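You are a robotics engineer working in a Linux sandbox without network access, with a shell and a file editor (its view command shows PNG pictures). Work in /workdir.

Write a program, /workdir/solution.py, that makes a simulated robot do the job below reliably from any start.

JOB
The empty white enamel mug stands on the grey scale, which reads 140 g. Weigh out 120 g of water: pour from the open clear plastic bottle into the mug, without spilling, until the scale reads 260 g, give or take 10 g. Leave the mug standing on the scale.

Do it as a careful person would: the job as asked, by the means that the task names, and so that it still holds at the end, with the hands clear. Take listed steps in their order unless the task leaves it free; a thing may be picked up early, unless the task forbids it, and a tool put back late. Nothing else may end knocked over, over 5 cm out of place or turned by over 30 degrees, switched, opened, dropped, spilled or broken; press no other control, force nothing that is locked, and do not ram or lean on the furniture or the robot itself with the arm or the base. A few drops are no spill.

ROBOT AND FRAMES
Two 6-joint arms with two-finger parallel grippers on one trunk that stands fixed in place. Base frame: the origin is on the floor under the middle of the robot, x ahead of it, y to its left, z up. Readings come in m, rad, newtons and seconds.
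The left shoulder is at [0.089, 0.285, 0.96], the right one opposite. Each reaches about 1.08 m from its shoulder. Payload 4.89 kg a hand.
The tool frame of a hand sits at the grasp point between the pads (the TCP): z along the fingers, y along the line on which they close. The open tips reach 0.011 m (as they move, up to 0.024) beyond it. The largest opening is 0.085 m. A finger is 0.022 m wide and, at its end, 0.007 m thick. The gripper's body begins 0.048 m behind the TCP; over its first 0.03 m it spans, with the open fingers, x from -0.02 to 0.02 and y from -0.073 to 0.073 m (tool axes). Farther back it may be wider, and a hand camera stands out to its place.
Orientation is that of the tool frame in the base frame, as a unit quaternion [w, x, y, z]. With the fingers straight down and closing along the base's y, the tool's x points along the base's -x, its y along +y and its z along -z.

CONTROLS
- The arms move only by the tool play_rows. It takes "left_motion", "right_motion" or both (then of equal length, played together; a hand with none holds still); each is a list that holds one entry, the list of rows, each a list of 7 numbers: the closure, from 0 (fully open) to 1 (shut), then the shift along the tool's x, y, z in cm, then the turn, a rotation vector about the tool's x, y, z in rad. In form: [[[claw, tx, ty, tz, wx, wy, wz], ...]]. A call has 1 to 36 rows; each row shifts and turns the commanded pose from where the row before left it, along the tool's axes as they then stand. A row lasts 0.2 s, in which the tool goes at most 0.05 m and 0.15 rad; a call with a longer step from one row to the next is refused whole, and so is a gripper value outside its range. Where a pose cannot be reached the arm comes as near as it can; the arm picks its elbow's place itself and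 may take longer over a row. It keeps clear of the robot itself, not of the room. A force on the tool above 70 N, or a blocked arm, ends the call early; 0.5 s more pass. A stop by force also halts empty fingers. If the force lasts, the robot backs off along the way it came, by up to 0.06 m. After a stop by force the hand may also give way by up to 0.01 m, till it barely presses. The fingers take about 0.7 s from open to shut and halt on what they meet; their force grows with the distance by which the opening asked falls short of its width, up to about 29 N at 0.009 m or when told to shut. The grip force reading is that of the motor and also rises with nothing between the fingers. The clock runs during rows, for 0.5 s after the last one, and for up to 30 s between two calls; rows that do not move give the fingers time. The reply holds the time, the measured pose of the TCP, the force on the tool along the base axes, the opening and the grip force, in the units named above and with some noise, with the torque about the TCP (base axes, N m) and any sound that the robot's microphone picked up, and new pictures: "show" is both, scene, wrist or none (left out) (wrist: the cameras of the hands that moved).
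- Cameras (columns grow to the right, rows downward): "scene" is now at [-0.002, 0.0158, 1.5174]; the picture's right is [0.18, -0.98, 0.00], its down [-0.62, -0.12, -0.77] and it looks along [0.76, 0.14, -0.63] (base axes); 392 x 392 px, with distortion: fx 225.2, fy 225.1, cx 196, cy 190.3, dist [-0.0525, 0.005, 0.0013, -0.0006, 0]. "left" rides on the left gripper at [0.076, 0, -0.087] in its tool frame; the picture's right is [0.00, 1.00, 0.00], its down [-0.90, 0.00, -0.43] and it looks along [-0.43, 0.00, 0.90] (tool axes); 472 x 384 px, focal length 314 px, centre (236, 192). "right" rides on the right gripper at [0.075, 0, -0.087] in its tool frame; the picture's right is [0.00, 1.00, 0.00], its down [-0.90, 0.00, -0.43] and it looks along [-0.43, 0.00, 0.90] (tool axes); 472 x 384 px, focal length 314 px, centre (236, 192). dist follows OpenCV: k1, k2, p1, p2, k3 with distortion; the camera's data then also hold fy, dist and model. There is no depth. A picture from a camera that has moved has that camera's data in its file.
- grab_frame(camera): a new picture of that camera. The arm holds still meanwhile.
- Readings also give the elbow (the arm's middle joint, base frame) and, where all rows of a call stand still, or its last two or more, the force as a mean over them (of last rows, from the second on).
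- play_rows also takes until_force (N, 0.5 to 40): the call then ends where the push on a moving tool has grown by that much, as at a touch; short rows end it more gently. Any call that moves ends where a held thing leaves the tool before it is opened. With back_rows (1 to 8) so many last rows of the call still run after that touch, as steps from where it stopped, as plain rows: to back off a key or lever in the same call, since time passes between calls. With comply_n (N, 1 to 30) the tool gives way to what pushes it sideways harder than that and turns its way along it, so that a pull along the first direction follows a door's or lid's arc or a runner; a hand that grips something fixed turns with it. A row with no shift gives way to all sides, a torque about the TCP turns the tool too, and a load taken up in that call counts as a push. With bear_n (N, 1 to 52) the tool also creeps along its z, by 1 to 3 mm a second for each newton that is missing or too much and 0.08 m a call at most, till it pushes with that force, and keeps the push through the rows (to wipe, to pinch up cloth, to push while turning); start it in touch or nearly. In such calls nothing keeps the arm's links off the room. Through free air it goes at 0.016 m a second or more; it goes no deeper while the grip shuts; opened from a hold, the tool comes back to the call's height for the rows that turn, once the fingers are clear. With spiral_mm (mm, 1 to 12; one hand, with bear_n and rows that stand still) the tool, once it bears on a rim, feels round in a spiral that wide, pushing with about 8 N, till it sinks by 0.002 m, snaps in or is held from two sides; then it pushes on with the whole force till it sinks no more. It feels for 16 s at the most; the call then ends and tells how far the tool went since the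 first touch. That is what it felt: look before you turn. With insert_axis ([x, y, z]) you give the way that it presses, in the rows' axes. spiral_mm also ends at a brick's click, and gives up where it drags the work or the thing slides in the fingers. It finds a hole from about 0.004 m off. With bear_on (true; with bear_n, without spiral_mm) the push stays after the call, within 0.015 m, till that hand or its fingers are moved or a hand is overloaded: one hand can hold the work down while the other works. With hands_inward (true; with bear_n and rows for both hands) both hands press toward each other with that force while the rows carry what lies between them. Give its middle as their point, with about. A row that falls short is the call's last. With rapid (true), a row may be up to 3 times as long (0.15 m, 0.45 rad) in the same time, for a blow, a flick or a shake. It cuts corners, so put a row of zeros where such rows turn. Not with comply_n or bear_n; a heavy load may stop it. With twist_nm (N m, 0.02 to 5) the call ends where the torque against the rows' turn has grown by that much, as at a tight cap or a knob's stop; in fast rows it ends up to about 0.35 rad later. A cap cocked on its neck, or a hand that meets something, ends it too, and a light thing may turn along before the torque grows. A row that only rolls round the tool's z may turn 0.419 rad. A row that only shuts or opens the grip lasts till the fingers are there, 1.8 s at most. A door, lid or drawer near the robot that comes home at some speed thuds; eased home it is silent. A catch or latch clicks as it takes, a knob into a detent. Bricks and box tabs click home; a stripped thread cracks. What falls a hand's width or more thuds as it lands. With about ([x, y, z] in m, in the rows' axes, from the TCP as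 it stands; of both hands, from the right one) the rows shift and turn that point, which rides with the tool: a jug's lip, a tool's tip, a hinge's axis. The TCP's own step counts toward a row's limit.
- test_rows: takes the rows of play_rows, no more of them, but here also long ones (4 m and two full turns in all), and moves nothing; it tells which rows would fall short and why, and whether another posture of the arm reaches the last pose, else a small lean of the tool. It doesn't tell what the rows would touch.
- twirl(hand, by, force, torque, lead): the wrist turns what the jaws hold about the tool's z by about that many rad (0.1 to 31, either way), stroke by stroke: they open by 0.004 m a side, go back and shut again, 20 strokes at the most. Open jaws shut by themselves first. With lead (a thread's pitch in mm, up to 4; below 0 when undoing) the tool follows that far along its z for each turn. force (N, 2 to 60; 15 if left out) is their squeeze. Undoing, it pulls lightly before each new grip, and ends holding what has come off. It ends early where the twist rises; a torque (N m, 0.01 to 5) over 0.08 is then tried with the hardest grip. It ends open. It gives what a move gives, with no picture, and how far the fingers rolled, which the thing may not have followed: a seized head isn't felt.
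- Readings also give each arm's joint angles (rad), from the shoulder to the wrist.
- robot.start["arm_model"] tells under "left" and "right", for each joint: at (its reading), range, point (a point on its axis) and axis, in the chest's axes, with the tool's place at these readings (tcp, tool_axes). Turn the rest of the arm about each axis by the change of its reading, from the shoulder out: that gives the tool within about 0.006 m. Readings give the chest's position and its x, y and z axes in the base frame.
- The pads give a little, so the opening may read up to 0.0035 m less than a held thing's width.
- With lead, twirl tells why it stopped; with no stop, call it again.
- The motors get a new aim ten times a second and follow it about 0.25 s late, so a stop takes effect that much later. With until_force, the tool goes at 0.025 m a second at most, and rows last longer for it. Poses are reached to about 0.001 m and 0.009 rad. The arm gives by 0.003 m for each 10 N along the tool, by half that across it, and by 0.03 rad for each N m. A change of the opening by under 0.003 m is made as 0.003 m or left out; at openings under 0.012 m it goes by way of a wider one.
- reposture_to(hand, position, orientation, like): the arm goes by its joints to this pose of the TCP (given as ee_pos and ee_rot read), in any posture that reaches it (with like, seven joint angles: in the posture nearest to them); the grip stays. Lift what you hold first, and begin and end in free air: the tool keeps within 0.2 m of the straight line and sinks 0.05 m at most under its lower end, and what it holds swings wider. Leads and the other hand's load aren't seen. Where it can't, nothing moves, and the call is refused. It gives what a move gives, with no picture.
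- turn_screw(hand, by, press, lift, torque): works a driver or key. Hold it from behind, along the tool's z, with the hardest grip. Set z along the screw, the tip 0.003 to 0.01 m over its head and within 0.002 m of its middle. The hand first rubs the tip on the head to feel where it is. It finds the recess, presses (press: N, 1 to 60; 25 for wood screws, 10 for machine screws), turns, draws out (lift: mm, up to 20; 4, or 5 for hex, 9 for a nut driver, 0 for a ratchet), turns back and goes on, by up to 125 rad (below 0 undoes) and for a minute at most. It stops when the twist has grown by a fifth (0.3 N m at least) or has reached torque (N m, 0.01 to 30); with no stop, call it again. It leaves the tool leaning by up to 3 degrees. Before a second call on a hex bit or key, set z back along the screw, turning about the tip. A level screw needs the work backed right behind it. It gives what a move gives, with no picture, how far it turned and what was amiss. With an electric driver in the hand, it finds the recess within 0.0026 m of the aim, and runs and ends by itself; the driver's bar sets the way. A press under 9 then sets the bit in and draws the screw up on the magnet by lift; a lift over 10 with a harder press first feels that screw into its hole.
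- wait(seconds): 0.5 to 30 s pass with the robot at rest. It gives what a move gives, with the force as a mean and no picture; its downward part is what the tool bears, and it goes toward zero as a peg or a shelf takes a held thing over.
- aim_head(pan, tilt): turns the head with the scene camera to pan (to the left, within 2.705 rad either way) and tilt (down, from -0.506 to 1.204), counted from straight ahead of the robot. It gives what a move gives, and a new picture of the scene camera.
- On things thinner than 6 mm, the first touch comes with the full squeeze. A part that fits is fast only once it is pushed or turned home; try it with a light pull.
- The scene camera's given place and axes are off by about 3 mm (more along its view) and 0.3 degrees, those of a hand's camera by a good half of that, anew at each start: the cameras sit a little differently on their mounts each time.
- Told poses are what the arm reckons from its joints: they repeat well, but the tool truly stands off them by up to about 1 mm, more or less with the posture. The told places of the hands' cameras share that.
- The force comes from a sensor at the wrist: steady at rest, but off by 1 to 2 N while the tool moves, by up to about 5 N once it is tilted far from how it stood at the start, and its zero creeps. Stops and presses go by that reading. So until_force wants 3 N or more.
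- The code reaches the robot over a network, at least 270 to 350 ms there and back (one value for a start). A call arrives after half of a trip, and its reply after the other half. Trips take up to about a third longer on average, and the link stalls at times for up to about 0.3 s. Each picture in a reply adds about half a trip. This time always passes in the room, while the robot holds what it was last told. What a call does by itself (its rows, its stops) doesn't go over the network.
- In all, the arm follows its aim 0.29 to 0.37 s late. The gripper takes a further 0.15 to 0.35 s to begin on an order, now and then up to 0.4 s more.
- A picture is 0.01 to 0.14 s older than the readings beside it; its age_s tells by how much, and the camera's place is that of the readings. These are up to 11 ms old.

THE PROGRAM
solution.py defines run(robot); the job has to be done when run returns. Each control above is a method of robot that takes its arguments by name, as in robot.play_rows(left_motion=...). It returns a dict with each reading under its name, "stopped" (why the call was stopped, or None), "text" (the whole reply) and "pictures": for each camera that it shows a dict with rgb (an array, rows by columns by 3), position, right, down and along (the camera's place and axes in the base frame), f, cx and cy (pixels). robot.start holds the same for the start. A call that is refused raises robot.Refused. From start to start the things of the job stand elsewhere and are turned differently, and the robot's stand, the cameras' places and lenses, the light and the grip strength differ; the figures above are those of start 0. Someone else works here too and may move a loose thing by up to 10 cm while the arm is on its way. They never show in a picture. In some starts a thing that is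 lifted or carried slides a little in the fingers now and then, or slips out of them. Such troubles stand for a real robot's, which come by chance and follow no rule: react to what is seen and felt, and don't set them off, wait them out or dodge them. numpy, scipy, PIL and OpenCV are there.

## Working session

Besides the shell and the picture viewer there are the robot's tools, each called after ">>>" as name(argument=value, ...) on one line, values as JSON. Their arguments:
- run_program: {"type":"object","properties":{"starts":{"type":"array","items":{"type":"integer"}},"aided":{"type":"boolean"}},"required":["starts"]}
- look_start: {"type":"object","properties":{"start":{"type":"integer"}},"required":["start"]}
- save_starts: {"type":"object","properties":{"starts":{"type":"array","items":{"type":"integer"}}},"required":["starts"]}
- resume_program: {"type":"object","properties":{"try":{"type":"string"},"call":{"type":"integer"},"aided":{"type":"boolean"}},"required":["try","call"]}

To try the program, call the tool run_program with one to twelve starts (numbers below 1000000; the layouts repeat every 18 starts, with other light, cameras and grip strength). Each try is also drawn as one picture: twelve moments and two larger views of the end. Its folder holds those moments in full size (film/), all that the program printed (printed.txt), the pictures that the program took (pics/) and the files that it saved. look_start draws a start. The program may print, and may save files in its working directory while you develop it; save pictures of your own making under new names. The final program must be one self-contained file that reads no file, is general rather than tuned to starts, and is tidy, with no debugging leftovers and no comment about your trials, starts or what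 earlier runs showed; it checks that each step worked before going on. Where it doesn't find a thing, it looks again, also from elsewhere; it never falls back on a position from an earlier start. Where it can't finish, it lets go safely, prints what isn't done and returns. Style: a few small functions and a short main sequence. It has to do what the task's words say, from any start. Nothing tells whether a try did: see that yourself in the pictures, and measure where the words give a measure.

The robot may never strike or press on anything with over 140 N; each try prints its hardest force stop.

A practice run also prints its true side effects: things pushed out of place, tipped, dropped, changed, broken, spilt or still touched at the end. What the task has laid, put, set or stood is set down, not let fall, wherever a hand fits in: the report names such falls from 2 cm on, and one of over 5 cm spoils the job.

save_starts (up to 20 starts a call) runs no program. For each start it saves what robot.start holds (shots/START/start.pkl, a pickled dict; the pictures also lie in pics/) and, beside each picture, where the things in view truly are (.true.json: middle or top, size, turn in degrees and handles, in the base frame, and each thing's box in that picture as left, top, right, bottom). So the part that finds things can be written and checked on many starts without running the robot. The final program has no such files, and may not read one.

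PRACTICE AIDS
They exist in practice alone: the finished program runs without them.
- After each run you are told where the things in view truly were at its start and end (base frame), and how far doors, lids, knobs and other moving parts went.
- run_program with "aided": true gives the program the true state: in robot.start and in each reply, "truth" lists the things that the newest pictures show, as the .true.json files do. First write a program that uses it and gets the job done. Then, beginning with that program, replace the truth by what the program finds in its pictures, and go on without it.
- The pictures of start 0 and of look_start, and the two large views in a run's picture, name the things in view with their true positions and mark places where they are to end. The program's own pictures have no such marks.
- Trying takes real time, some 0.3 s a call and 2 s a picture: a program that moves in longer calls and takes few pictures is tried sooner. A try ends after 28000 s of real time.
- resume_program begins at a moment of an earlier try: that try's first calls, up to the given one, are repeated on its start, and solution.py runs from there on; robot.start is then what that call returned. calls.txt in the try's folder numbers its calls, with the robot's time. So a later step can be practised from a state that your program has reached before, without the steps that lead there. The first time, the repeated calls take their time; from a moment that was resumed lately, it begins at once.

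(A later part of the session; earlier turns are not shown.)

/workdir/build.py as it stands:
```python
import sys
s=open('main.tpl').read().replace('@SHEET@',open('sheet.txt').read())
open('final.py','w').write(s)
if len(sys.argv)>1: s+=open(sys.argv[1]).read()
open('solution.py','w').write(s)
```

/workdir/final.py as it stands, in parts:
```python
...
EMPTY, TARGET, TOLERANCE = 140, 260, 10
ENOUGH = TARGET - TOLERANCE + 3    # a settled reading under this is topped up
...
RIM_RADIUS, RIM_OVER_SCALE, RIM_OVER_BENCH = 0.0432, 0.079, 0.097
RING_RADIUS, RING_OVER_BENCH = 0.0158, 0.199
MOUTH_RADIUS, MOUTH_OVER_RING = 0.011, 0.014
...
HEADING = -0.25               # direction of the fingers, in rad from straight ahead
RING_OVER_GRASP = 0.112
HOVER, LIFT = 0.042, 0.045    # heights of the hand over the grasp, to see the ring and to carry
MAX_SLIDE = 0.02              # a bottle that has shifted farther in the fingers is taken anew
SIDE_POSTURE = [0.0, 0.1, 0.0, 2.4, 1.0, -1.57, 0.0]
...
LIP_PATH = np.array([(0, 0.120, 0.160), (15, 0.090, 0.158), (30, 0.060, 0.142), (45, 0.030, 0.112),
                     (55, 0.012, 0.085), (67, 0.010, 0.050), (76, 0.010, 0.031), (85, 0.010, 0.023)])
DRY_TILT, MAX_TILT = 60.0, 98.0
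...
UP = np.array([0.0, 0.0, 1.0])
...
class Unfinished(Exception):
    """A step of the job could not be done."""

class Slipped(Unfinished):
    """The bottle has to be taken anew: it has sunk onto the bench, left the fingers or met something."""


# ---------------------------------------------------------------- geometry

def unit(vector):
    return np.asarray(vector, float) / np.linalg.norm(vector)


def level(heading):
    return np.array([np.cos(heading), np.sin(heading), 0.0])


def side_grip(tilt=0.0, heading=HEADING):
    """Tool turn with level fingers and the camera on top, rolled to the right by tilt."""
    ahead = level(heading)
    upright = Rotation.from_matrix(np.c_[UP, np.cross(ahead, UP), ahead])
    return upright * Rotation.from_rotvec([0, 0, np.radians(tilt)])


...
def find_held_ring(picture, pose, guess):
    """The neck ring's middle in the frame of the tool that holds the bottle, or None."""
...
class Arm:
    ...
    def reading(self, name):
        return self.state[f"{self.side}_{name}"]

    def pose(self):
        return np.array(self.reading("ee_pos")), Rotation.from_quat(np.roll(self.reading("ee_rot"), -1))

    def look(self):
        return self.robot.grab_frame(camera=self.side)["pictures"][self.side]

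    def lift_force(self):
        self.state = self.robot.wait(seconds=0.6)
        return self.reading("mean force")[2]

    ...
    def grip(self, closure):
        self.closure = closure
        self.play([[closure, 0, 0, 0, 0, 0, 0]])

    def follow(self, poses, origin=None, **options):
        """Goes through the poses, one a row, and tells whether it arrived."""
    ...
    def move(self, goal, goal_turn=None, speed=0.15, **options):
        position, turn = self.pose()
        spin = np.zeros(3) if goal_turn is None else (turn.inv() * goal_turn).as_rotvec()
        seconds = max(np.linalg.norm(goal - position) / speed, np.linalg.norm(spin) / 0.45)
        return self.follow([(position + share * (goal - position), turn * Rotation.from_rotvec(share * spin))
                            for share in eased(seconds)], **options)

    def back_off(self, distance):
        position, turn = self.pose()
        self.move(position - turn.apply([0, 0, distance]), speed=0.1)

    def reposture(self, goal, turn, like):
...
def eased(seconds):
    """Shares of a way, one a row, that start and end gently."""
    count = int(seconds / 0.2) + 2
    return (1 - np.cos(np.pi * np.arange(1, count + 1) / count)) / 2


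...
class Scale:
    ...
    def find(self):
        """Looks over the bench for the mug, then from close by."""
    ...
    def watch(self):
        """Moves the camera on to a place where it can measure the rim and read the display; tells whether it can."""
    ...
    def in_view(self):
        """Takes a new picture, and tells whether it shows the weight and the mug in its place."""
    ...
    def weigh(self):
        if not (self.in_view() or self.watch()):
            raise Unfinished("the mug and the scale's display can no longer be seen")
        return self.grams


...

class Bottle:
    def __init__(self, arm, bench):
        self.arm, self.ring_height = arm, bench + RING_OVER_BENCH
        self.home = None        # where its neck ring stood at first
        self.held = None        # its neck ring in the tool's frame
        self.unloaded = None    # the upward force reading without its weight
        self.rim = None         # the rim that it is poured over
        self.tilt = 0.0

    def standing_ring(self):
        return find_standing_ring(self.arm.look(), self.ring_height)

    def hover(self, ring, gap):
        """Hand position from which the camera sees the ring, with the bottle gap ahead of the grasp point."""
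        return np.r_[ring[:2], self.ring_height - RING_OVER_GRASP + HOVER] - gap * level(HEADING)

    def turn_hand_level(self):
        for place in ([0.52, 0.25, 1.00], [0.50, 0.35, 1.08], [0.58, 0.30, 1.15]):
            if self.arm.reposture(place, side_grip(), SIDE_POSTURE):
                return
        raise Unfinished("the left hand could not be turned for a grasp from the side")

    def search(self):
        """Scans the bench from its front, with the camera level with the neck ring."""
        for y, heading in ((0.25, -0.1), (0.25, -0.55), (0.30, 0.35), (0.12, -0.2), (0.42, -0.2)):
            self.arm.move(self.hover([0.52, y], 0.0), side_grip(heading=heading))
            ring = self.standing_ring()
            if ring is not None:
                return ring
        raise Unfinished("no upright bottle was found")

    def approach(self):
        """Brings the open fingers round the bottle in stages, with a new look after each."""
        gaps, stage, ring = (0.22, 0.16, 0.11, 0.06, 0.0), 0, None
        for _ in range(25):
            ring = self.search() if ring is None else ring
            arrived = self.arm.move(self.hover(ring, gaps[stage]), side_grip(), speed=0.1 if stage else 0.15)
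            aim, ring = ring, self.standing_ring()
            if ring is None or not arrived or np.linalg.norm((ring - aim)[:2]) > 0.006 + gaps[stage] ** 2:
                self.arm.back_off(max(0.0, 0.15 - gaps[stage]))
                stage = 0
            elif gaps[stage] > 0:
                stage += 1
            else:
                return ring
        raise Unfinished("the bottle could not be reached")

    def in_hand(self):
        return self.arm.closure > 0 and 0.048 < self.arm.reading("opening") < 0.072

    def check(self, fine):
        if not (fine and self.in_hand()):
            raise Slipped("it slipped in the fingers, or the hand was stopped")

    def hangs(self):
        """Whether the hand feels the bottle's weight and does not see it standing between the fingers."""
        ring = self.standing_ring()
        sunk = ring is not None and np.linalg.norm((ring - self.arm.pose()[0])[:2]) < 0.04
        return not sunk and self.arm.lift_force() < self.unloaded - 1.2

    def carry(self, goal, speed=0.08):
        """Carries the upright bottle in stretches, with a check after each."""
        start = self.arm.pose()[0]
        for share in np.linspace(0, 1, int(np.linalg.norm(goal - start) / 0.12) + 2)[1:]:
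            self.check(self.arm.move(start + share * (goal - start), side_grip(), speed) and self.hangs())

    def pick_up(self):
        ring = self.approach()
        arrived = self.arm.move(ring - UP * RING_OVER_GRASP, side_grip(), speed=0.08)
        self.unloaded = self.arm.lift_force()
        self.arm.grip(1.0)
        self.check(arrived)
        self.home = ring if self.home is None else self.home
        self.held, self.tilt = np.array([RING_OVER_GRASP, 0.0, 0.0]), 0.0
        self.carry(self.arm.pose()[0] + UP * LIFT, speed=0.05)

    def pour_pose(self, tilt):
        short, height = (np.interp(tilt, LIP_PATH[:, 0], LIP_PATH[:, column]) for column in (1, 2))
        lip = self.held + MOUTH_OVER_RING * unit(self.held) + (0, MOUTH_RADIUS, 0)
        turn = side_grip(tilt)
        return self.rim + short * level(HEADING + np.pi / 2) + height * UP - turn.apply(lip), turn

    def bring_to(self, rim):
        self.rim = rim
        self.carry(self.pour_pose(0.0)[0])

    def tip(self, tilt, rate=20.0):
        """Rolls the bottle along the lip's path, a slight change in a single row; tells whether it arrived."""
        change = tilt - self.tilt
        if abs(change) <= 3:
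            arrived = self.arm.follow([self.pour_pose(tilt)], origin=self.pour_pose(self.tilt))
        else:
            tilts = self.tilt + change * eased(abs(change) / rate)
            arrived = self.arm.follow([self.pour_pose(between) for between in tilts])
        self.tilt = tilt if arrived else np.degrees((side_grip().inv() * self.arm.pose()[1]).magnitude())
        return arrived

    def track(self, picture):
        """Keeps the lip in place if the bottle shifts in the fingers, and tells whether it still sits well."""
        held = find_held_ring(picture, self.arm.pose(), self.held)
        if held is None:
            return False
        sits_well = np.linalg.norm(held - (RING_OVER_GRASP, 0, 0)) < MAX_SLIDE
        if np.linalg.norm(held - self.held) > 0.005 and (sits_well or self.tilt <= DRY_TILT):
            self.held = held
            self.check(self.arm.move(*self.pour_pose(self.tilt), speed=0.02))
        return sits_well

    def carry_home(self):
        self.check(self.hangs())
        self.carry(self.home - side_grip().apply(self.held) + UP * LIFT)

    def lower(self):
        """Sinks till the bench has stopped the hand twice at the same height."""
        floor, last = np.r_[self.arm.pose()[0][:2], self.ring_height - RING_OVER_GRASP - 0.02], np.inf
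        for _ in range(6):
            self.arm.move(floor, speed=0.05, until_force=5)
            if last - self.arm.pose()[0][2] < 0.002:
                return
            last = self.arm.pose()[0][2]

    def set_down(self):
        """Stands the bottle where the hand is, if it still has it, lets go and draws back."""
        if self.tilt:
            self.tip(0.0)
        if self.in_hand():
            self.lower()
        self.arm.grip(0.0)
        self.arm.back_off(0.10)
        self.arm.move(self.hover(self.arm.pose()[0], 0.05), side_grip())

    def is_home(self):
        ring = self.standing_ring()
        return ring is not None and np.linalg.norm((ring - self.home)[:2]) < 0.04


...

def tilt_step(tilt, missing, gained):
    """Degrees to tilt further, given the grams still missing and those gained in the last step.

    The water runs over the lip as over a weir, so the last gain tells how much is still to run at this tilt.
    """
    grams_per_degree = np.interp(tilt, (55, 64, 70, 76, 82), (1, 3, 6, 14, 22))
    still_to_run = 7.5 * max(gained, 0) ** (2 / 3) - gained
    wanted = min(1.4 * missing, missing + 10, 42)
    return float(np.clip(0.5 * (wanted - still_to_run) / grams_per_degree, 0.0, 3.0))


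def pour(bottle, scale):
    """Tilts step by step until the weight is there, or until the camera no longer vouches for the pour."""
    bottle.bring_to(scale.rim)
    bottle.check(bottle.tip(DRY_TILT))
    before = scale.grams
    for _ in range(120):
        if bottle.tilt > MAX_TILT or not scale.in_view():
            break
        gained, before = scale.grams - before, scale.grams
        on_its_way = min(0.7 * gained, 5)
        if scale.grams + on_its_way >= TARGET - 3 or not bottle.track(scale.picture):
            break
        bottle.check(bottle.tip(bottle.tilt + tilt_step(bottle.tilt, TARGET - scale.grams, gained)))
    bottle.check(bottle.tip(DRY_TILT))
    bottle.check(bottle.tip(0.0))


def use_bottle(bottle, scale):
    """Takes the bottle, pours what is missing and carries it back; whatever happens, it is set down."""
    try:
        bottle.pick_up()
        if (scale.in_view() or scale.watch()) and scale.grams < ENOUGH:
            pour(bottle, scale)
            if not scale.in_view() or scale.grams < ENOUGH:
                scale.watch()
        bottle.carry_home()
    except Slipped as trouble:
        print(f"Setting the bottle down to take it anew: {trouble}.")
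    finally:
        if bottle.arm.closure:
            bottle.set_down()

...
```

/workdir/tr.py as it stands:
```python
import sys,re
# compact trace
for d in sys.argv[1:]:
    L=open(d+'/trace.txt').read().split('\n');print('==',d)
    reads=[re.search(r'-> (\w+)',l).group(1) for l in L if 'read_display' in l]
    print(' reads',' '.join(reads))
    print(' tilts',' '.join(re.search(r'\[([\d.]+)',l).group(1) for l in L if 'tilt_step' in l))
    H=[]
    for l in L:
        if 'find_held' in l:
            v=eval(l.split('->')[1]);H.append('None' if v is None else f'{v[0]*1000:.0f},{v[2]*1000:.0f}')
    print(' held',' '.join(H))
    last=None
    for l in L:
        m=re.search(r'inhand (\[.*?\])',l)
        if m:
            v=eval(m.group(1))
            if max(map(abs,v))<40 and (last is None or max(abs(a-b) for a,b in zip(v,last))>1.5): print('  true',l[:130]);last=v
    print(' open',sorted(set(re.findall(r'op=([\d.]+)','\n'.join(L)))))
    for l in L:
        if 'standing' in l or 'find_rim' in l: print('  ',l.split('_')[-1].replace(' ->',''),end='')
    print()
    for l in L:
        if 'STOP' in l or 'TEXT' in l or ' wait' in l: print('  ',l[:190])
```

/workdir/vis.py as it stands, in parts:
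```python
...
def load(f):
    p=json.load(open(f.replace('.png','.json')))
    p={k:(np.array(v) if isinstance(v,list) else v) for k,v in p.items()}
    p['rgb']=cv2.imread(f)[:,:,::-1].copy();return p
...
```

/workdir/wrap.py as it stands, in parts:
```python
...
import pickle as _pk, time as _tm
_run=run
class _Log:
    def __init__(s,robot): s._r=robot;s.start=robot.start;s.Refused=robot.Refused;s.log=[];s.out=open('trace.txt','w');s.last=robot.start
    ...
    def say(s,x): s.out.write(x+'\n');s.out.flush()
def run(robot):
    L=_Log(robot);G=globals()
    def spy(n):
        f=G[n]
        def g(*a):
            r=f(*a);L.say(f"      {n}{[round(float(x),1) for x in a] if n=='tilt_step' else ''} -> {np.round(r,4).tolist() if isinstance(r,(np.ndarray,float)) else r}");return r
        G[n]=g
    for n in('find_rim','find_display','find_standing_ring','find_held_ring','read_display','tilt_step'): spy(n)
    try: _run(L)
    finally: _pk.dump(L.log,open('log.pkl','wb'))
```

View /workdir/v/f1000.png

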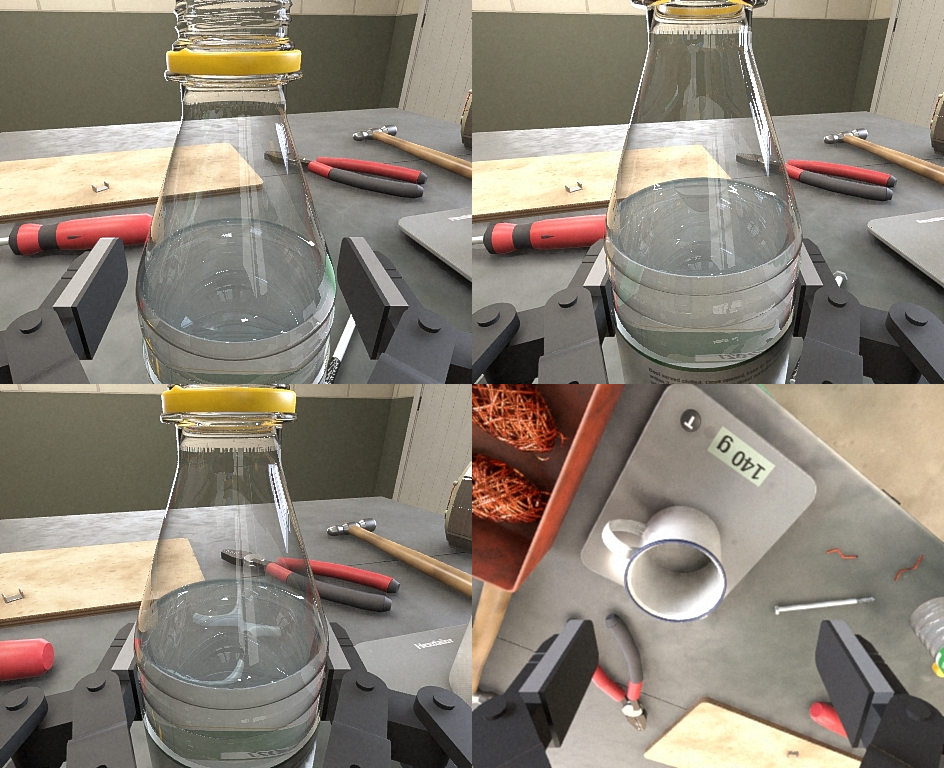

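```bash
cd /workdir && cp main.tpl main_v2.tpl && python3 - <<'E'
s=open('main.tpl').read()
a=s.index('class Slipped(');b=s.index('# ---------------------------------------------------------------- geometry')
s=s[:a]+s[b:]
a=s.index('class Bottle:');b=s.index('def tilt_step(')
s=s[:a]+'''class Bottle:
    def __init__(self, arm, bench):
        self.arm, self.ring_height = arm, bench + RING_OVER_BENCH
        self.home = None        # where its neck ring stood at first
        self.held = None        # its neck ring in the tool's frame
        self.unloaded = None    # the upward force reading without its weight
        self.rim = None         # the rim that it is poured over
        self.tilt = 0.0

    def ring_ahead(self):
        return find_upright_ring(self.arm.look(), self.arm.pose()[0][2] + RING_OVER_GRASP - HOVER)

    def hover(self, ring, gap):
        """Hand position from which the camera sees the ring, with the bottle gap ahead of the grasp point."""
        return np.r_[ring[:2], self.ring_height - RING_OVER_GRASP + HOVER] - gap * level(HEADING)

    def turn_hand_level(self):
        for place in ([0.52, 0.25, 1.00], [0.50, 0.35, 1.08], [0.58, 0.30, 1.15]):
            if self.arm.reposture(place, side_grip(), SIDE_POSTURE):
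                return
        raise Unfinished("the left hand could not be turned for a grasp from the side")

    def search(self):
        """Scans the bench from its front, with the camera level with the neck ring."""
        for y, heading in ((0.25, -0.1), (0.25, -0.55), (0.30, 0.35), (0.12, -0.2), (0.42, -0.2)):
            self.arm.move(self.hover([0.52, y], 0.0), side_grip(heading=heading))
            ring = self.ring_ahead()
            if ring is not None:
                return ring
        raise Unfinished("no upright bottle was found")

    def approach(self):
        """Brings the open fingers round the bottle in stages, with a new look after each."""
        gaps, stage, ring = (0.22, 0.16, 0.11, 0.06, 0.0), 0, None
        for _ in range(25):
            ring = self.search() if ring is None else ring
            arrived = self.arm.move(self.hover(ring, gaps[stage]), side_grip(), speed=0.1 if stage else 0.15)
            aim, ring = ring, self.ring_ahead()
            if ring is None or not arrived or level_distance(ring, aim) > 0.006 + gaps[stage] ** 2:
                self.arm.back_off(max(0.0, 0.15 - gaps[stage]))
                stage = 0
            elif gaps[stage] > 0:
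                stage += 1
            else:
                return ring
        raise Unfinished("the bottle could not be reached")

    def grasp(self):
        ring = self.approach()
        self.held, self.tilt = np.array([RING_OVER_GRASP, 0.0, 0.0]), 0.0
        if self.arm.move(ring - UP * RING_OVER_GRASP, side_grip(), speed=0.08):
            self.unloaded = self.arm.lift_force()
            self.arm.grip(1.0)
        if self.in_hand() and self.home is None:
            self.home, self.ring_height = ring, ring[2]

    def in_hand(self):
        return self.arm.closure > 0 and 0.048 < self.arm.reading("opening") < 0.072

    def weight_felt(self):
        return self.arm.lift_force() < self.unloaded - 1.2

    def has_slid(self):
        """Whether the ring has sunk into the view of the hand's own camera; if so, notes how low it sits."""
        ring, position = self.ring_ahead(), self.arm.pose()[0]
        if ring is None or level_distance(ring, position) > 0.04:
            return False
        self.held[0] = ring[2] - position[2]
        return True

    def waypoints(self, place):
        """Points of the bench a short stretch apart, from under the hand to under a place."""
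        start = self.arm.pose()[0]
        return np.linspace(start[:2], place[:2], int(level_distance(start, place) / 0.12) + 2)

    def carry(self, point):
        """Takes the upright bottle over a point, its foot clear of the bench; tells whether it got there."""
        goal = np.r_[point, self.ring_height + LIFT - self.held[0]]
        return self.arm.move(goal, side_grip(), speed=0.07) and self.in_hand()

    def pour_pose(self, tilt):
        short, height = (np.interp(tilt, LIP_PATH[:, 0], LIP_PATH[:, column]) for column in (1, 2))
        lip = self.held + MOUTH_OVER_RING * unit(self.held) + (0, MOUTH_RADIUS, 0)
        turn = side_grip(tilt)
        return self.rim + short * level(HEADING + np.pi / 2) + height * UP - turn.apply(lip), turn

    def tip(self, tilt, rate=20.0):
        """Rolls the bottle along the lip's path, a slight change in a single row; tells whether it got there."""
        change = tilt - self.tilt
        if abs(change) <= 3:
            arrived = self.arm.follow([self.pour_pose(tilt)], origin=self.pour_pose(self.tilt))
        else:
            tilts = self.tilt + change * eased(abs(change) / rate)
            arrived = self.arm.follow([self.pour_pose(between) for between in tilts])
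        self.tilt = tilt if arrived else np.degrees((side_grip().inv() * self.arm.pose()[1]).magnitude())
        return arrived and self.in_hand()

    def track(self, picture):
        """Keeps the lip in place if the bottle shifts in the fingers, and tells whether it still sits well."""
        held = find_held_ring(picture, self.arm.pose(), self.held)
        if held is None:
            return False
        sits_well = np.linalg.norm(held - (RING_OVER_GRASP, 0, 0)) < MAX_SLIDE
        if np.linalg.norm(held - self.held) > 0.005 and (sits_well or self.tilt <= DRY_TILT):
            self.held = held
            return self.arm.move(*self.pour_pose(self.tilt), speed=0.02) and sits_well
        return sits_well

    def carry_home(self):
        """Rights the bottle and takes it back to where the bench is known to be clear, making up for slides."""
        for tilt in (DRY_TILT, 0.0):
            if self.tilt > tilt:
                self.tip(tilt)
        if self.in_hand() and level_distance(self.arm.pose()[0], self.home) > 0.01:
            for point in self.waypoints(self.home):
                self.has_slid()
                if not self.carry(point):
                    break

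    def lower(self):
        """Sinks till the bench has stopped the hand twice at the same height."""
        floor, last = np.r_[self.arm.pose()[0][:2], self.ring_height - RING_OVER_GRASP - 0.02], np.inf
        for _ in range(6):
            self.arm.move(floor, speed=0.05, until_force=5)
            if last - self.arm.pose()[0][2] < 0.002:
                return
            last = self.arm.pose()[0][2]

    def put_back(self):
        self.carry_home()
        if self.in_hand():
            self.lower()
        self.arm.grip(0.0)
        self.arm.back_off(0.10)
        self.arm.move(self.hover(self.arm.pose()[0], 0.05), side_grip())

    def is_home(self):
        ring = self.ring_ahead()
        return ring is not None and level_distance(ring, self.home) < 0.04


# ---------------------------------------------------------------- the job

def bring_to_mug(bottle, scale):
    """Lifts the bottle and carries it over in stretches; tells whether grip and mug stayed as they were."""
    bottle.rim = scale.rim
    return all(bottle.carry(point) and not bottle.has_slid() and bottle.weight_felt() and scale.in_view()
               for point in bottle.waypoints(bottle.pour_pose(0.0)[0]))


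'''+s[b:]
a=s.index('def pour(bottle');b=s.index('def run(robot)')
s=s[:a]+'''def pour(bottle, scale):
    """Tilts step by step until the weight is there, or until the camera no longer vouches for the pour."""
    tilt, before = DRY_TILT, scale.grams
    for _ in range(120):
        if tilt > MAX_TILT or not bottle.tip(tilt) or not scale.in_view():
            return
        gained, before = scale.grams - before, scale.grams
        on_its_way = min(0.7 * gained, 5)
        if scale.grams + on_its_way >= TARGET - 3 or not bottle.track(scale.picture):
            return
        tilt += tilt_step(tilt, TARGET - scale.grams, gained)


def weigh_out(bottle, scale):
    """Takes the bottle, pours what is missing and stands it back, anew if anything came between."""
    for attempt in range(8):
        if attempt > 1:
            scale.watch()
        bottle.grasp()
        try:
            if bottle.in_hand() and scale.weigh() < ENOUGH and bring_to_mug(bottle, scale):
                pour(bottle, scale)
        finally:
            bottle.put_back()
        if scale.weigh() >= ENOUGH and bottle.is_home():
            return
    raise Unfinished(f"the scale reads only {scale.grams} g" if scale.grams < ENOUGH
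                     else "the bottle is not back in its place")


'''+s[b:]
s=s.replace('find_standing_ring','find_upright_ring')
s=s.replace('''def side_grip(''','''def level_distance(point, other):
    return np.linalg.norm(point[:2] - other[:2])


def side_grip(''',1)
open('main.tpl','w').write(s)
w=open('wrap.py').read().replace('find_standing_ring','find_upright_ring');open('wrap.py','w').write(w)
w=open('tr.py').read().replace("'standing'","'upright'");open('tr.py','w').write(w)
E
python3 build.py wrap.py && python3 -c "import solution" && grep -n "Slipped\|check(" main.tpl; sed -n '/^class Unfinished/,/^def unit/p' main.tpl
```

```text
class Unfinished(Exception):
    """A step of the job could not be done."""


# ---------------------------------------------------------------- geometry

def unit(vector):
```

>>> run_program(starts=[1000,1074,1333,48], aided=true)

```text
start 1000: the program ran to its end; ended at 117 s after 99 calls; force stops 0; side effects: none; picture: runs/011_start1000/film.png
truly, at the start (base frame, m): water bottle middle [0.793, 0.151, 0.816], turned 35.0 degrees; enamel mug middle [0.883, -0.18, 0.768], turned -90.0 degrees
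truly, at the end (base frame, m): water bottle middle [0.795, 0.153, 0.816], turned 31.0 degrees; enamel mug middle [0.883, -0.18, 0.768], turned -90.0 degrees; copper lead snip middle [0.771, 0.082, 0.712], turned 0.0 degrees; lid middle [0.85, 0.28, 0.716], turned -90.0 degrees; copper lead snip middle [0.801, 0.001, 0.712], turned -70.0 degrees; long bolt middle [0.866, 0.038, 0.714], turned 132.0 degrees; scrap scale tare button middle [0.779, -0.22, 0.729], slid to -0.0 (shut 0.0, open 0.002); scrap scale middle [0.865, -0.165, 0.719], turned -90.0 degrees; finished copper bundle middle [0.85, -0.36, 0.737], turned -105.0 degrees; copper bin middle [0.87, -0.355, 0.752], turned -90.0 degrees; finished copper bundle middle [0.935, -0.35, 0.737], turned -80.0 degrees; long flat screwdriver middle [1.046, 0.37, 0.726], turned 85.0 degrees; copper wire ball middle [0.771, 0.587, 0.728], turned -62.0 degrees
truly, parts that move: scrap scale tare button slides from 0 (shut) to 2 (open) mm: -0 at the start, -0 to -0 on the way, -0 at the end; pliers handle turns from 0 (shut) to 32 (open) degrees: 0 at the start, 0 to 0 on the way, 0 at the end
Done: the scale reads 257 g.

start 1074: the program ran to its end; ended at 129 s after 98 calls; force stops 0; side effects: none; picture: runs/011_start1074/film.png
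truly, at the start (base frame, m): water bottle middle [1.008, 0.052, 0.816], turned -137.0 degrees; enamel mug middle [0.883, -0.23, 0.768], turned -90.0 degrees; copper lead snip middle [0.771, 0.032, 0.712], turned 0.0 degrees
truly, at the end (base frame, m): water bottle middle [1.008, 0.052, 0.816], turned -148.0 degrees; enamel mug middle [0.883, -0.23, 0.768], turned -90.0 degrees; long bolt middle [0.866, -0.012, 0.714], turned 132.0 degrees; copper lead snip middle [0.771, 0.032, 0.712], turned 0.0 degrees; copper lead snip middle [0.801, -0.049, 0.712], turned -70.0 degrees; long flat screwdriver middle [1.046, 0.32, 0.726], turned 85.0 degrees; scrap scale tare button middle [0.779, -0.27, 0.729], slid to -0.0 (shut 0.0, open 0.002); scrap scale middle [0.865, -0.215, 0.719], turned -90.0 degrees; spring clip middle [1.163, 0.208, 0.726], turned -60.0 degrees; finished copper bundle middle [0.85, -0.41, 0.737], turned -105.0 degrees; copper bin middle [0.87, -0.405, 0.752], turned -90.0 degrees; pliers handle middle [1.119, -0.162, 0.721], turned to 0.0 degrees (shut 0.0, open 32.0); finished copper bundle middle [0.935, -0.4, 0.737], turned -80.0 degrees; combination pliers middle [1.165, -0.172, 0.72], turned -138.0 degrees
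truly, parts that move: scrap scale tare button slides from 0 (shut) to 2 (open) mm: -0 at the start, -0 to -0 on the way, -0 at the end; pliers handle turns from 0 (shut) to 32 (open) degrees: 0 at the start, 0 to 0 on the way, 0 at the end
Done: the scale reads 257 g.

start 1333: the program ran to its end; ended at 135 s after 108 calls; force stops 0; side effects: none; picture: runs/011_start1333/film.png
truly, at the start (base frame, m): water bottle middle [0.825, 0.303, 0.816], turned 145.0 degrees; enamel mug middle [0.883, -0.23, 0.768], turned -90.0 degrees; copper wire ball middle [0.771, 0.537, 0.728], turned -62.0 degrees
truly, at the end (base frame, m): water bottle middle [0.824, 0.303, 0.816], turned 149.0 degrees; enamel mug middle [0.883, -0.23, 0.768], turned -90.0 degrees; lid middle [0.85, 0.23, 0.716], turned -90.0 degrees; scrap scale tare button middle [0.779, -0.27, 0.729], slid to -0.0 (shut 0.0, open 0.002); scrap scale middle [0.865, -0.215, 0.719], turned -90.0 degrees; copper lead snip middle [0.771, 0.032, 0.712], turned 0.0 degrees; finished copper bundle middle [0.85, -0.41, 0.737], turned -105.0 degrees; copper bin middle [0.87, -0.405, 0.752], turned -90.0 degrees; finished copper bundle middle [0.935, -0.4, 0.737], turned -80.0 degrees; copper lead snip middle [0.801, -0.049, 0.712], turned -70.0 degrees; long flat screwdriver middle [1.046, 0.32, 0.726], turned 85.0 degrees; long bolt middle [0.866, -0.012, 0.714], turned 132.0 degrees
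truly, parts that move: scrap scale tare button slides from 0 (shut) to 2 (open) mm: -0 at the start, -0 to -0 on the way, -0 at the end; pliers handle turns from 0 (shut) to 32 (open) degrees: 0 at the start, 0 to 0 on the way, 0 at the end
Done: the scale reads 257 g.

start 48: the program ran to its end; ended at 123 s after 97 calls; force stops 0; side effects: none; picture: runs/011_start48/film.png
truly, at the start (base frame, m): water bottle middle [1.008, 0.052, 0.816], turned -137.0 degrees; enamel mug middle [0.883, -0.23, 0.768], turned -90.0 degrees; scrap scale tare button middle [0.779, -0.27, 0.729], slid to -0.0 (shut 0.0, open 0.002); lid middle [0.85, 0.23, 0.716], turned -90.0 degrees
truly, at the end (base frame, m): water bottle middle [1.009, 0.05, 0.816], turned -149.0 degrees; enamel mug middle [0.883, -0.23, 0.768], turned -90.0 degrees; long bolt middle [0.866, -0.012, 0.714], turned 132.0 degrees; copper lead snip middle [0.771, 0.032, 0.712], turned 0.0 degrees; lid middle [0.85, 0.23, 0.716], turned -90.0 degrees; copper lead snip middle [0.801, -0.049, 0.712], turned -70.0 degrees; long flat screwdriver middle [1.046, 0.32, 0.726], turned 85.0 degrees; scrap scale middle [0.865, -0.215, 0.719], turned -90.0 degrees; scrap scale tare button middle [0.779, -0.27, 0.729], slid to -0.0 (shut 0.0, open 0.002); spring clip middle [1.163, 0.208, 0.726], turned -60.0 degrees; finished copper bundle middle [0.85, -0.41, 0.737], turned -105.0 degrees; copper bin middle [0.87, -0.405, 0.752], turned -90.0 degrees; pliers handle middle [1.119, -0.162, 0.721], turned to 0.0 degrees (shut 0.0, open 32.0); finished copper bundle middle [0.935, -0.4, 0.737], turned -80.0 degrees; combination pliers middle [1.165, -0.172, 0.72], turned -138.0 degrees
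truly, parts that move: scrap scale tare button slides from 0 (shut) to 2 (open) mm: -0 at the start, -0 to -0 on the way, -0 at the end; pliers handle turns from 0 (shut) to 32 (open) degrees: 0 at the start, 0 to 0 on the way, 0 at the end
Done: the scale reads 256 g.
```

```bash
cd /workdir && python3 tr2.py runs/011*; python3 - <<'E'
import pickle,glob,re
rows=[]
for d in sorted(glob.glob('runs/00[5-9]*')+glob.glob('runs/011*')):
    try: L=pickle.load(open(d+'/log.pkl','rb'))
    except Exception: continue
    for i in range(1,len(L)-2):
        a=L[i][1]
        prev=[l[1] for l in L[:i] if 'left_opening' in l[1]]
        if L[i][0]=='play_rows' and a['left_opening']<0.07 and prev and prev[-1]['left_opening']>0.08:
            j=next((k for k in range(i+1,len(L)) if L[k][0]=='play_rows'),None)
            if j is None: continue
            b=L[j][1]
            z0=next((t for l in L[i::-1] for t in (l[1].get('truth') or []) if t['name']=='water bottle'),None)
            z1=next((t for l in L[j:] for t in (l[1].get('truth') or []) if t['name']=='water bottle'),None)
            if z0 and z1:
                lift=b['left_ee_pos'][2]-a['left_ee_pos'][2]
                slide=lift-(z1['centre'][2]-0.816)
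                print(f"{d[5:]:14s} gf {a['left_gripper_force']:4.1f} op {a['left_opening']:.4f}->{b['left_opening']:.4f} z {a['left_ee_pos'][2]:.4f} yaw {z0['yaw']:5.0f}->{z1['yaw']:5.0f} rel {(z0['yaw']+14.3)%360:5.1f} dt {b['clock']-a['clock']:.1f} slide {slide*1000:3.0f}")
E
```

```text
011_start1000 tilt [79.0] 83.9 None 0 0 end 227 236 243 248 252 254 256 257 | #22:[20,0,-5]t0
011_start1074 tilt [79.0] 84.3 None 0 0 end 205 213 222 231 240 250 255 257 | #25:[20,0,-5]t0 #35:[16,1,-6]t1
011_start1333 tilt [79.0] 84.0 None 0 0 end 217 225 234 242 249 253 256 257 | #22:[23,-1,-1]t0
011_start48 tilt [79.0] 84.0 None 0 0 end 210 217 227 235 243 249 254 256 | #25:[23,0,-3]t0 #88:[18,0,-4]t2
005_start11    gf 39.1 op 0.0592->0.0592 z 0.7989 yaw  -154-> -154 rel 220.3 dt 2.1 slide  -0
005_start12    gf 40.3 op 0.0600->0.0600 z 0.7993 yaw  -137-> -137 rel 237.3 dt 2.4 slide  -0
006_start19    gf 41.9 op 0.0588->0.0588 z 0.7958 yaw   146->  146 rel 160.3 dt 2.2 slide  -0
006_start20    gf 35.5 op 0.0588->0.0588 z 0.7977 yaw   177->  177 rel 191.3 dt 2.1 slide  -0
006_start22    gf 24.3 op 0.0599->0.0599 z 0.7960 yaw    86->   86 rel 100.3 dt 2.1 slide  -0
006_start23    gf 42.1 op 0.0580->0.0580 z 0.7977 yaw    89->   89 rel 103.3 dt 2.2 slide  -1
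006_start24    gf 42.5 op 0.0596->0.0596 z 0.7988 yaw   109->  109 rel 123.3 dt 2.2 slide  -0
006_start25    gf 32.6 op 0.0600->0.0585 z 0.7992 yaw     9->    1 rel  23.3 dt 3.3 slide  44
006_start27    gf 39.7 op 0.0600->0.0600 z 0.7946 yaw   -77->  -77 rel 297.3 dt 2.2 slide   0
006_start28    gf 43.5 op 0.0588->0.0588 z 0.7997 yaw    34->   34 rel  48.3 dt 2.2 slide  -1
007_start1     gf 37.0 op 0.0592->0.0583 z 0.7950 yaw   145->  153 rel 159.3 dt 2.7 slide  38
007_start1     gf 37.5 op 0.0583->0.0580 z 0.7954 yaw   152->  151 rel 166.3 dt 2.1 slide   4
007_start2     gf 19.1 op 0.0605->0.0605 z 0.7980 yaw   176->  176 rel 190.3 dt 2.2 slide  -1
007_start25    gf 32.5 op 0.0600->0.0600 z 0.7980 yaw     9->    9 rel  23.3 dt 2.1 slide  -1
007_start30    gf 29.6 op 0.0605->0.0605 z 0.7972 yaw  -137-> -137 rel 237.3 dt 2.1 slide  -0
008_start31    gf 33.8 op 0.0596->0.0596 z 0.7954 yaw    54->   54 rel  68.3 dt 2.2 slide  -0
008_start32    gf 28.0 op 0.0603->0.0603 z 0.7926 yaw   106->  106 rel 120.3 dt 2.1 slide  -1
008_start33    gf 30.7 op 0.0596->0.0596 z 0.7976 yaw     5->    5 rel  19.3 dt 2.2 slide  -1
008_start35    gf 33.2 op 0.0584->0.0588 z 0.7978 yaw  -148-> -148 rel 226.3 dt 2.1 slide  -0
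008_start36    gf 33.5 op 0.0588->0.0588 z 0.7956 yaw  -148-> -147 rel 226.3 dt 2.2 slide  -0
008_start39    gf 29.5 op 0.0604->0.0604 z 0.7980 yaw   -70->  -70 rel 304.3 dt 2.3 slide  -1
008_start40    gf 33.7 op 0.0593->0.0593 z 0.7949 yaw    86->   86 rel 100.3 dt 2.1 slide  -0
008_start41    gf 33.2 op 0.0588->0.0588 z 0.7981 yaw    88->   89 rel 102.3 dt 2.2 slide  -0
008_start42    gf 39.0 op 0.0600->0.0600 z 0.7972 yaw   110->  110 rel 124.3 dt 2.2 slide  -0
008_start44    gf 23.9 op 0.0601->0.0592 z 0.8009 yaw   115->  120 rel 129.3 dt 2.2 slide   0
008_start45    gf 21.7 op 0.0612->0.0612 z 0.7938 yaw   -75->  -75 rel 299.3 dt 2.2 slide  -0
008_start47    gf 41.2 op 0.0587->0.0587 z 0.7992 yaw  -154-> -154 rel 220.3 dt 2.1 slide  -1
009_start48    gf 26.3 op 0.0604->0.0600 z 0.7934 yaw  -138-> -142 rel 236.3 dt 2.7 slide  36
009_start48    gf 26.8 op 0.0600->0.0600 z 0.7940 yaw  -143-> -143 rel 231.3 dt 2.2 slide  -1
009_start48    gf 26.8 op 0.0588->0.0588 z 0.7927 yaw  -149-> -149 rel 225.3 dt 2.1 slide  -0
009_start48    gf 26.7 op 0.0588->0.0588 z 0.7931 yaw  -150-> -150 rel 224.3 dt 2.1 slide  -1
009_start52    gf 43.7 op 0.0595->0.0595 z 0.7976 yaw  -167-> -167 rel 207.3 dt 2.2 slide  -0
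009_start52    gf 44.3 op 0.0595->0.0595 z 0.7984 yaw  -167-> -167 rel 207.3 dt 2.2 slide  -0
009_start52    gf 44.2 op 0.0595->0.0595 z 0.7978 yaw  -166-> -166 rel 208.3 dt 2.2 slide  -1
009_start54    gf 41.6 op 0.0584->0.0580 z 0.7968 yaw  -147-> -149 rel 227.3 dt 2.3 slide  -0
009_start54    gf 42.6 op 0.0575->0.0575 z 0.7964 yaw  -149-> -149 rel 225.3 dt 2.2 slide  -1
011_start1000  gf 20.8 op 0.0599->0.0599 z 0.7955 yaw    35->   35 rel  49.3 dt 2.3 slide  -1
011_start1074  gf 24.1 op 0.0608->0.0608 z 0.7963 yaw  -136-> -136 rel 238.3 dt 2.5 slide  -1
011_start1333  gf 31.7 op 0.0597->0.0597 z 0.7930 yaw   145->  145 rel 159.3 dt 2.5 slide  -1
011_start48    gf 26.5 op 0.0604->0.0604 z 0.7935 yaw  -139-> -139 rel 235.3 dt 2.5 slide  -1
```

```bash
cd /workdir && sed -i 's/on_its_way >= TARGET - 3 or/on_its_way >= TARGET - 2 or/' main.tpl && python3 - <<'E'
w=open('wrap.py').read()
w=w.replace("_run=run\n","""def _run(robot):
    scale = Scale(Arm(robot, "right")); scale.find()
    arm = Arm(robot, "left"); arm.closure = 1.0
    bottle = Bottle(arm, scale.rim[2] - RIM_OVER_BENCH)
    y = robot.start['left_ee_pos'][1]
    bottle.home = np.array([0.793, 0.151, 0.909]) if y > 0 else np.array([0.956, 0.242, 0.910])
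    bottle.held = np.array([RING_OVER_GRASP, 0.0, 0.0])
    print('slid', bottle.has_slid(), bottle.held)
    bottle.put_back()
    weigh_out(bottle, scale)
    print('reads', scale.grams)
""")
open('wrap3.py','w').write(w)
E
python3 build.py wrap3.py && python3 -c "import solution"
```

```text
(no output)
```

>>> resume_program(try="010_start1000", call=26, aided=true)

```text
start 1000: the program ran to its end; ended at 163 s after 105 calls; force stops 0; side effects: none; picture: runs/012_start1000/film.png
truly, at the start (base frame, m): water bottle middle [0.793, 0.151, 0.816], turned 35.0 degrees; enamel mug middle [0.883, -0.18, 0.768], turned -90.0 degrees
truly, at the end (base frame, m): water bottle middle [0.79, 0.151, 0.816], turned 31.0 degrees; enamel mug middle [0.883, -0.18, 0.768], turned -90.0 degrees; copper lead snip middle [0.771, 0.082, 0.712], turned 0.0 degrees; scrap scale tare button middle [0.779, -0.22, 0.729], slid to -0.0 (shut 0.0, open 0.002); scrap scale middle [0.865, -0.165, 0.719], turned -90.0 degrees; lid middle [0.85, 0.28, 0.716], turned -90.0 degrees; copper lead snip middle [0.801, 0.001, 0.712], turned -70.0 degrees; finished copper bundle middle [0.85, -0.36, 0.737], turned -105.0 degrees; copper bin middle [0.87, -0.355, 0.752], turned -90.0 degrees; long bolt middle [0.866, 0.038, 0.714], turned 132.0 degrees; finished copper bundle middle [0.935, -0.35, 0.737], turned -80.0 degrees; pliers handle middle [1.119, -0.112, 0.721], turned to 0.0 degrees (shut 0.0, open 32.0); plastic bin middle [0.87, -0.525, 0.752], turned -90.0 degrees; long flat screwdriver middle [1.046, 0.37, 0.726], turned 85.0 degrees; combination pliers middle [1.165, -0.122, 0.72], turned -138.0 degrees; copper wire ball middle [0.771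, 0.587, 0.728], turned -62.0 degrees
truly, parts that move: scrap scale tare button slides from 0 (shut) to 2 (open) mm: -0 at the start, -0 to -0 on the way, -0 at the end; pliers handle turns from 0 (shut) to 32 (open) degrees: 0 at the start, 0 to 0 on the way, 0 at the end
slid True [0.08123554 0.         0.        ]
reads 261
```

>>> resume_program(try="006_start25", call=21, aided=true)

```text
start 25: the program ran to its end; ended at 160 s after 103 calls; force stops 0; side effects: none; picture: runs/013_start25/film.png
truly, at the start (base frame, m): water bottle middle [0.957, 0.241, 0.816], turned 9.0 degrees; enamel mug middle [0.883, -0.18, 0.768], turned -90.0 degrees; scrap scale tare button middle [0.779, -0.22, 0.729], slid to -0.0 (shut 0.0, open 0.002)
truly, at the end (base frame, m): water bottle middle [0.962, 0.24, 0.816], turned 1.0 degrees; enamel mug middle [0.883, -0.18, 0.768], turned -90.0 degrees; lid middle [0.85, 0.28, 0.716], turned -90.0 degrees; scrap scale tare button middle [0.779, -0.22, 0.729], slid to -0.0 (shut 0.0, open 0.002); copper lead snip middle [0.771, 0.082, 0.712], turned 0.0 degrees; scrap scale middle [0.865, -0.165, 0.719], turned -90.0 degrees; long flat screwdriver middle [1.046, 0.37, 0.726], turned 85.0 degrees; finished copper bundle middle [0.85, -0.36, 0.737], turned -105.0 degrees; copper bin middle [0.87, -0.355, 0.752], turned -90.0 degrees; long bolt middle [0.851, 0.023, 0.714], turned 112.0 degrees; finished copper bundle middle [0.935, -0.35, 0.737], turned -80.0 degrees; copper lead snip middle [0.801, 0.001, 0.712], turned -70.0 degrees; copper wire ball middle [0.771, 0.587, 0.728], turned -62.0 degrees; spring clip middle [1.163, 0.258, 0.726], turned -60.0 degrees; copper wire middle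 [0.907, 0.644, 0.771]; pliers handle middle [1.119, -0.112, 0.721], turned to 0.0 degrees (shut 0.0, open 32.0)
truly, parts that move: scrap scale tare button slides from 0 (shut) to 2 (open) mm: -0 at the start, -0 to -0 on the way, -0 at the end; pliers handle turns from 0 (shut) to 32 (open) degrees: 0 at the start, 0 to 0 on the way, 0 at the end
slid True [0.06831198 0.         0.        ]
reads 259
```

```bash
cd /workdir && python3 - <<'E'
import glob,json,collections
c=collections.Counter()
for f in glob.glob('runs/*/pics/000_left.json')+glob.glob('runs/*/pics/000_right.json'):
    j=json.load(open(f));c[(round(j['f']),j['cx'],j['cy'],'dist' in j)]+=1
print(c)
E
python3 build.py wrap.py
```

```text
Counter({(314, 236.0, 192.0, False): 102})
```

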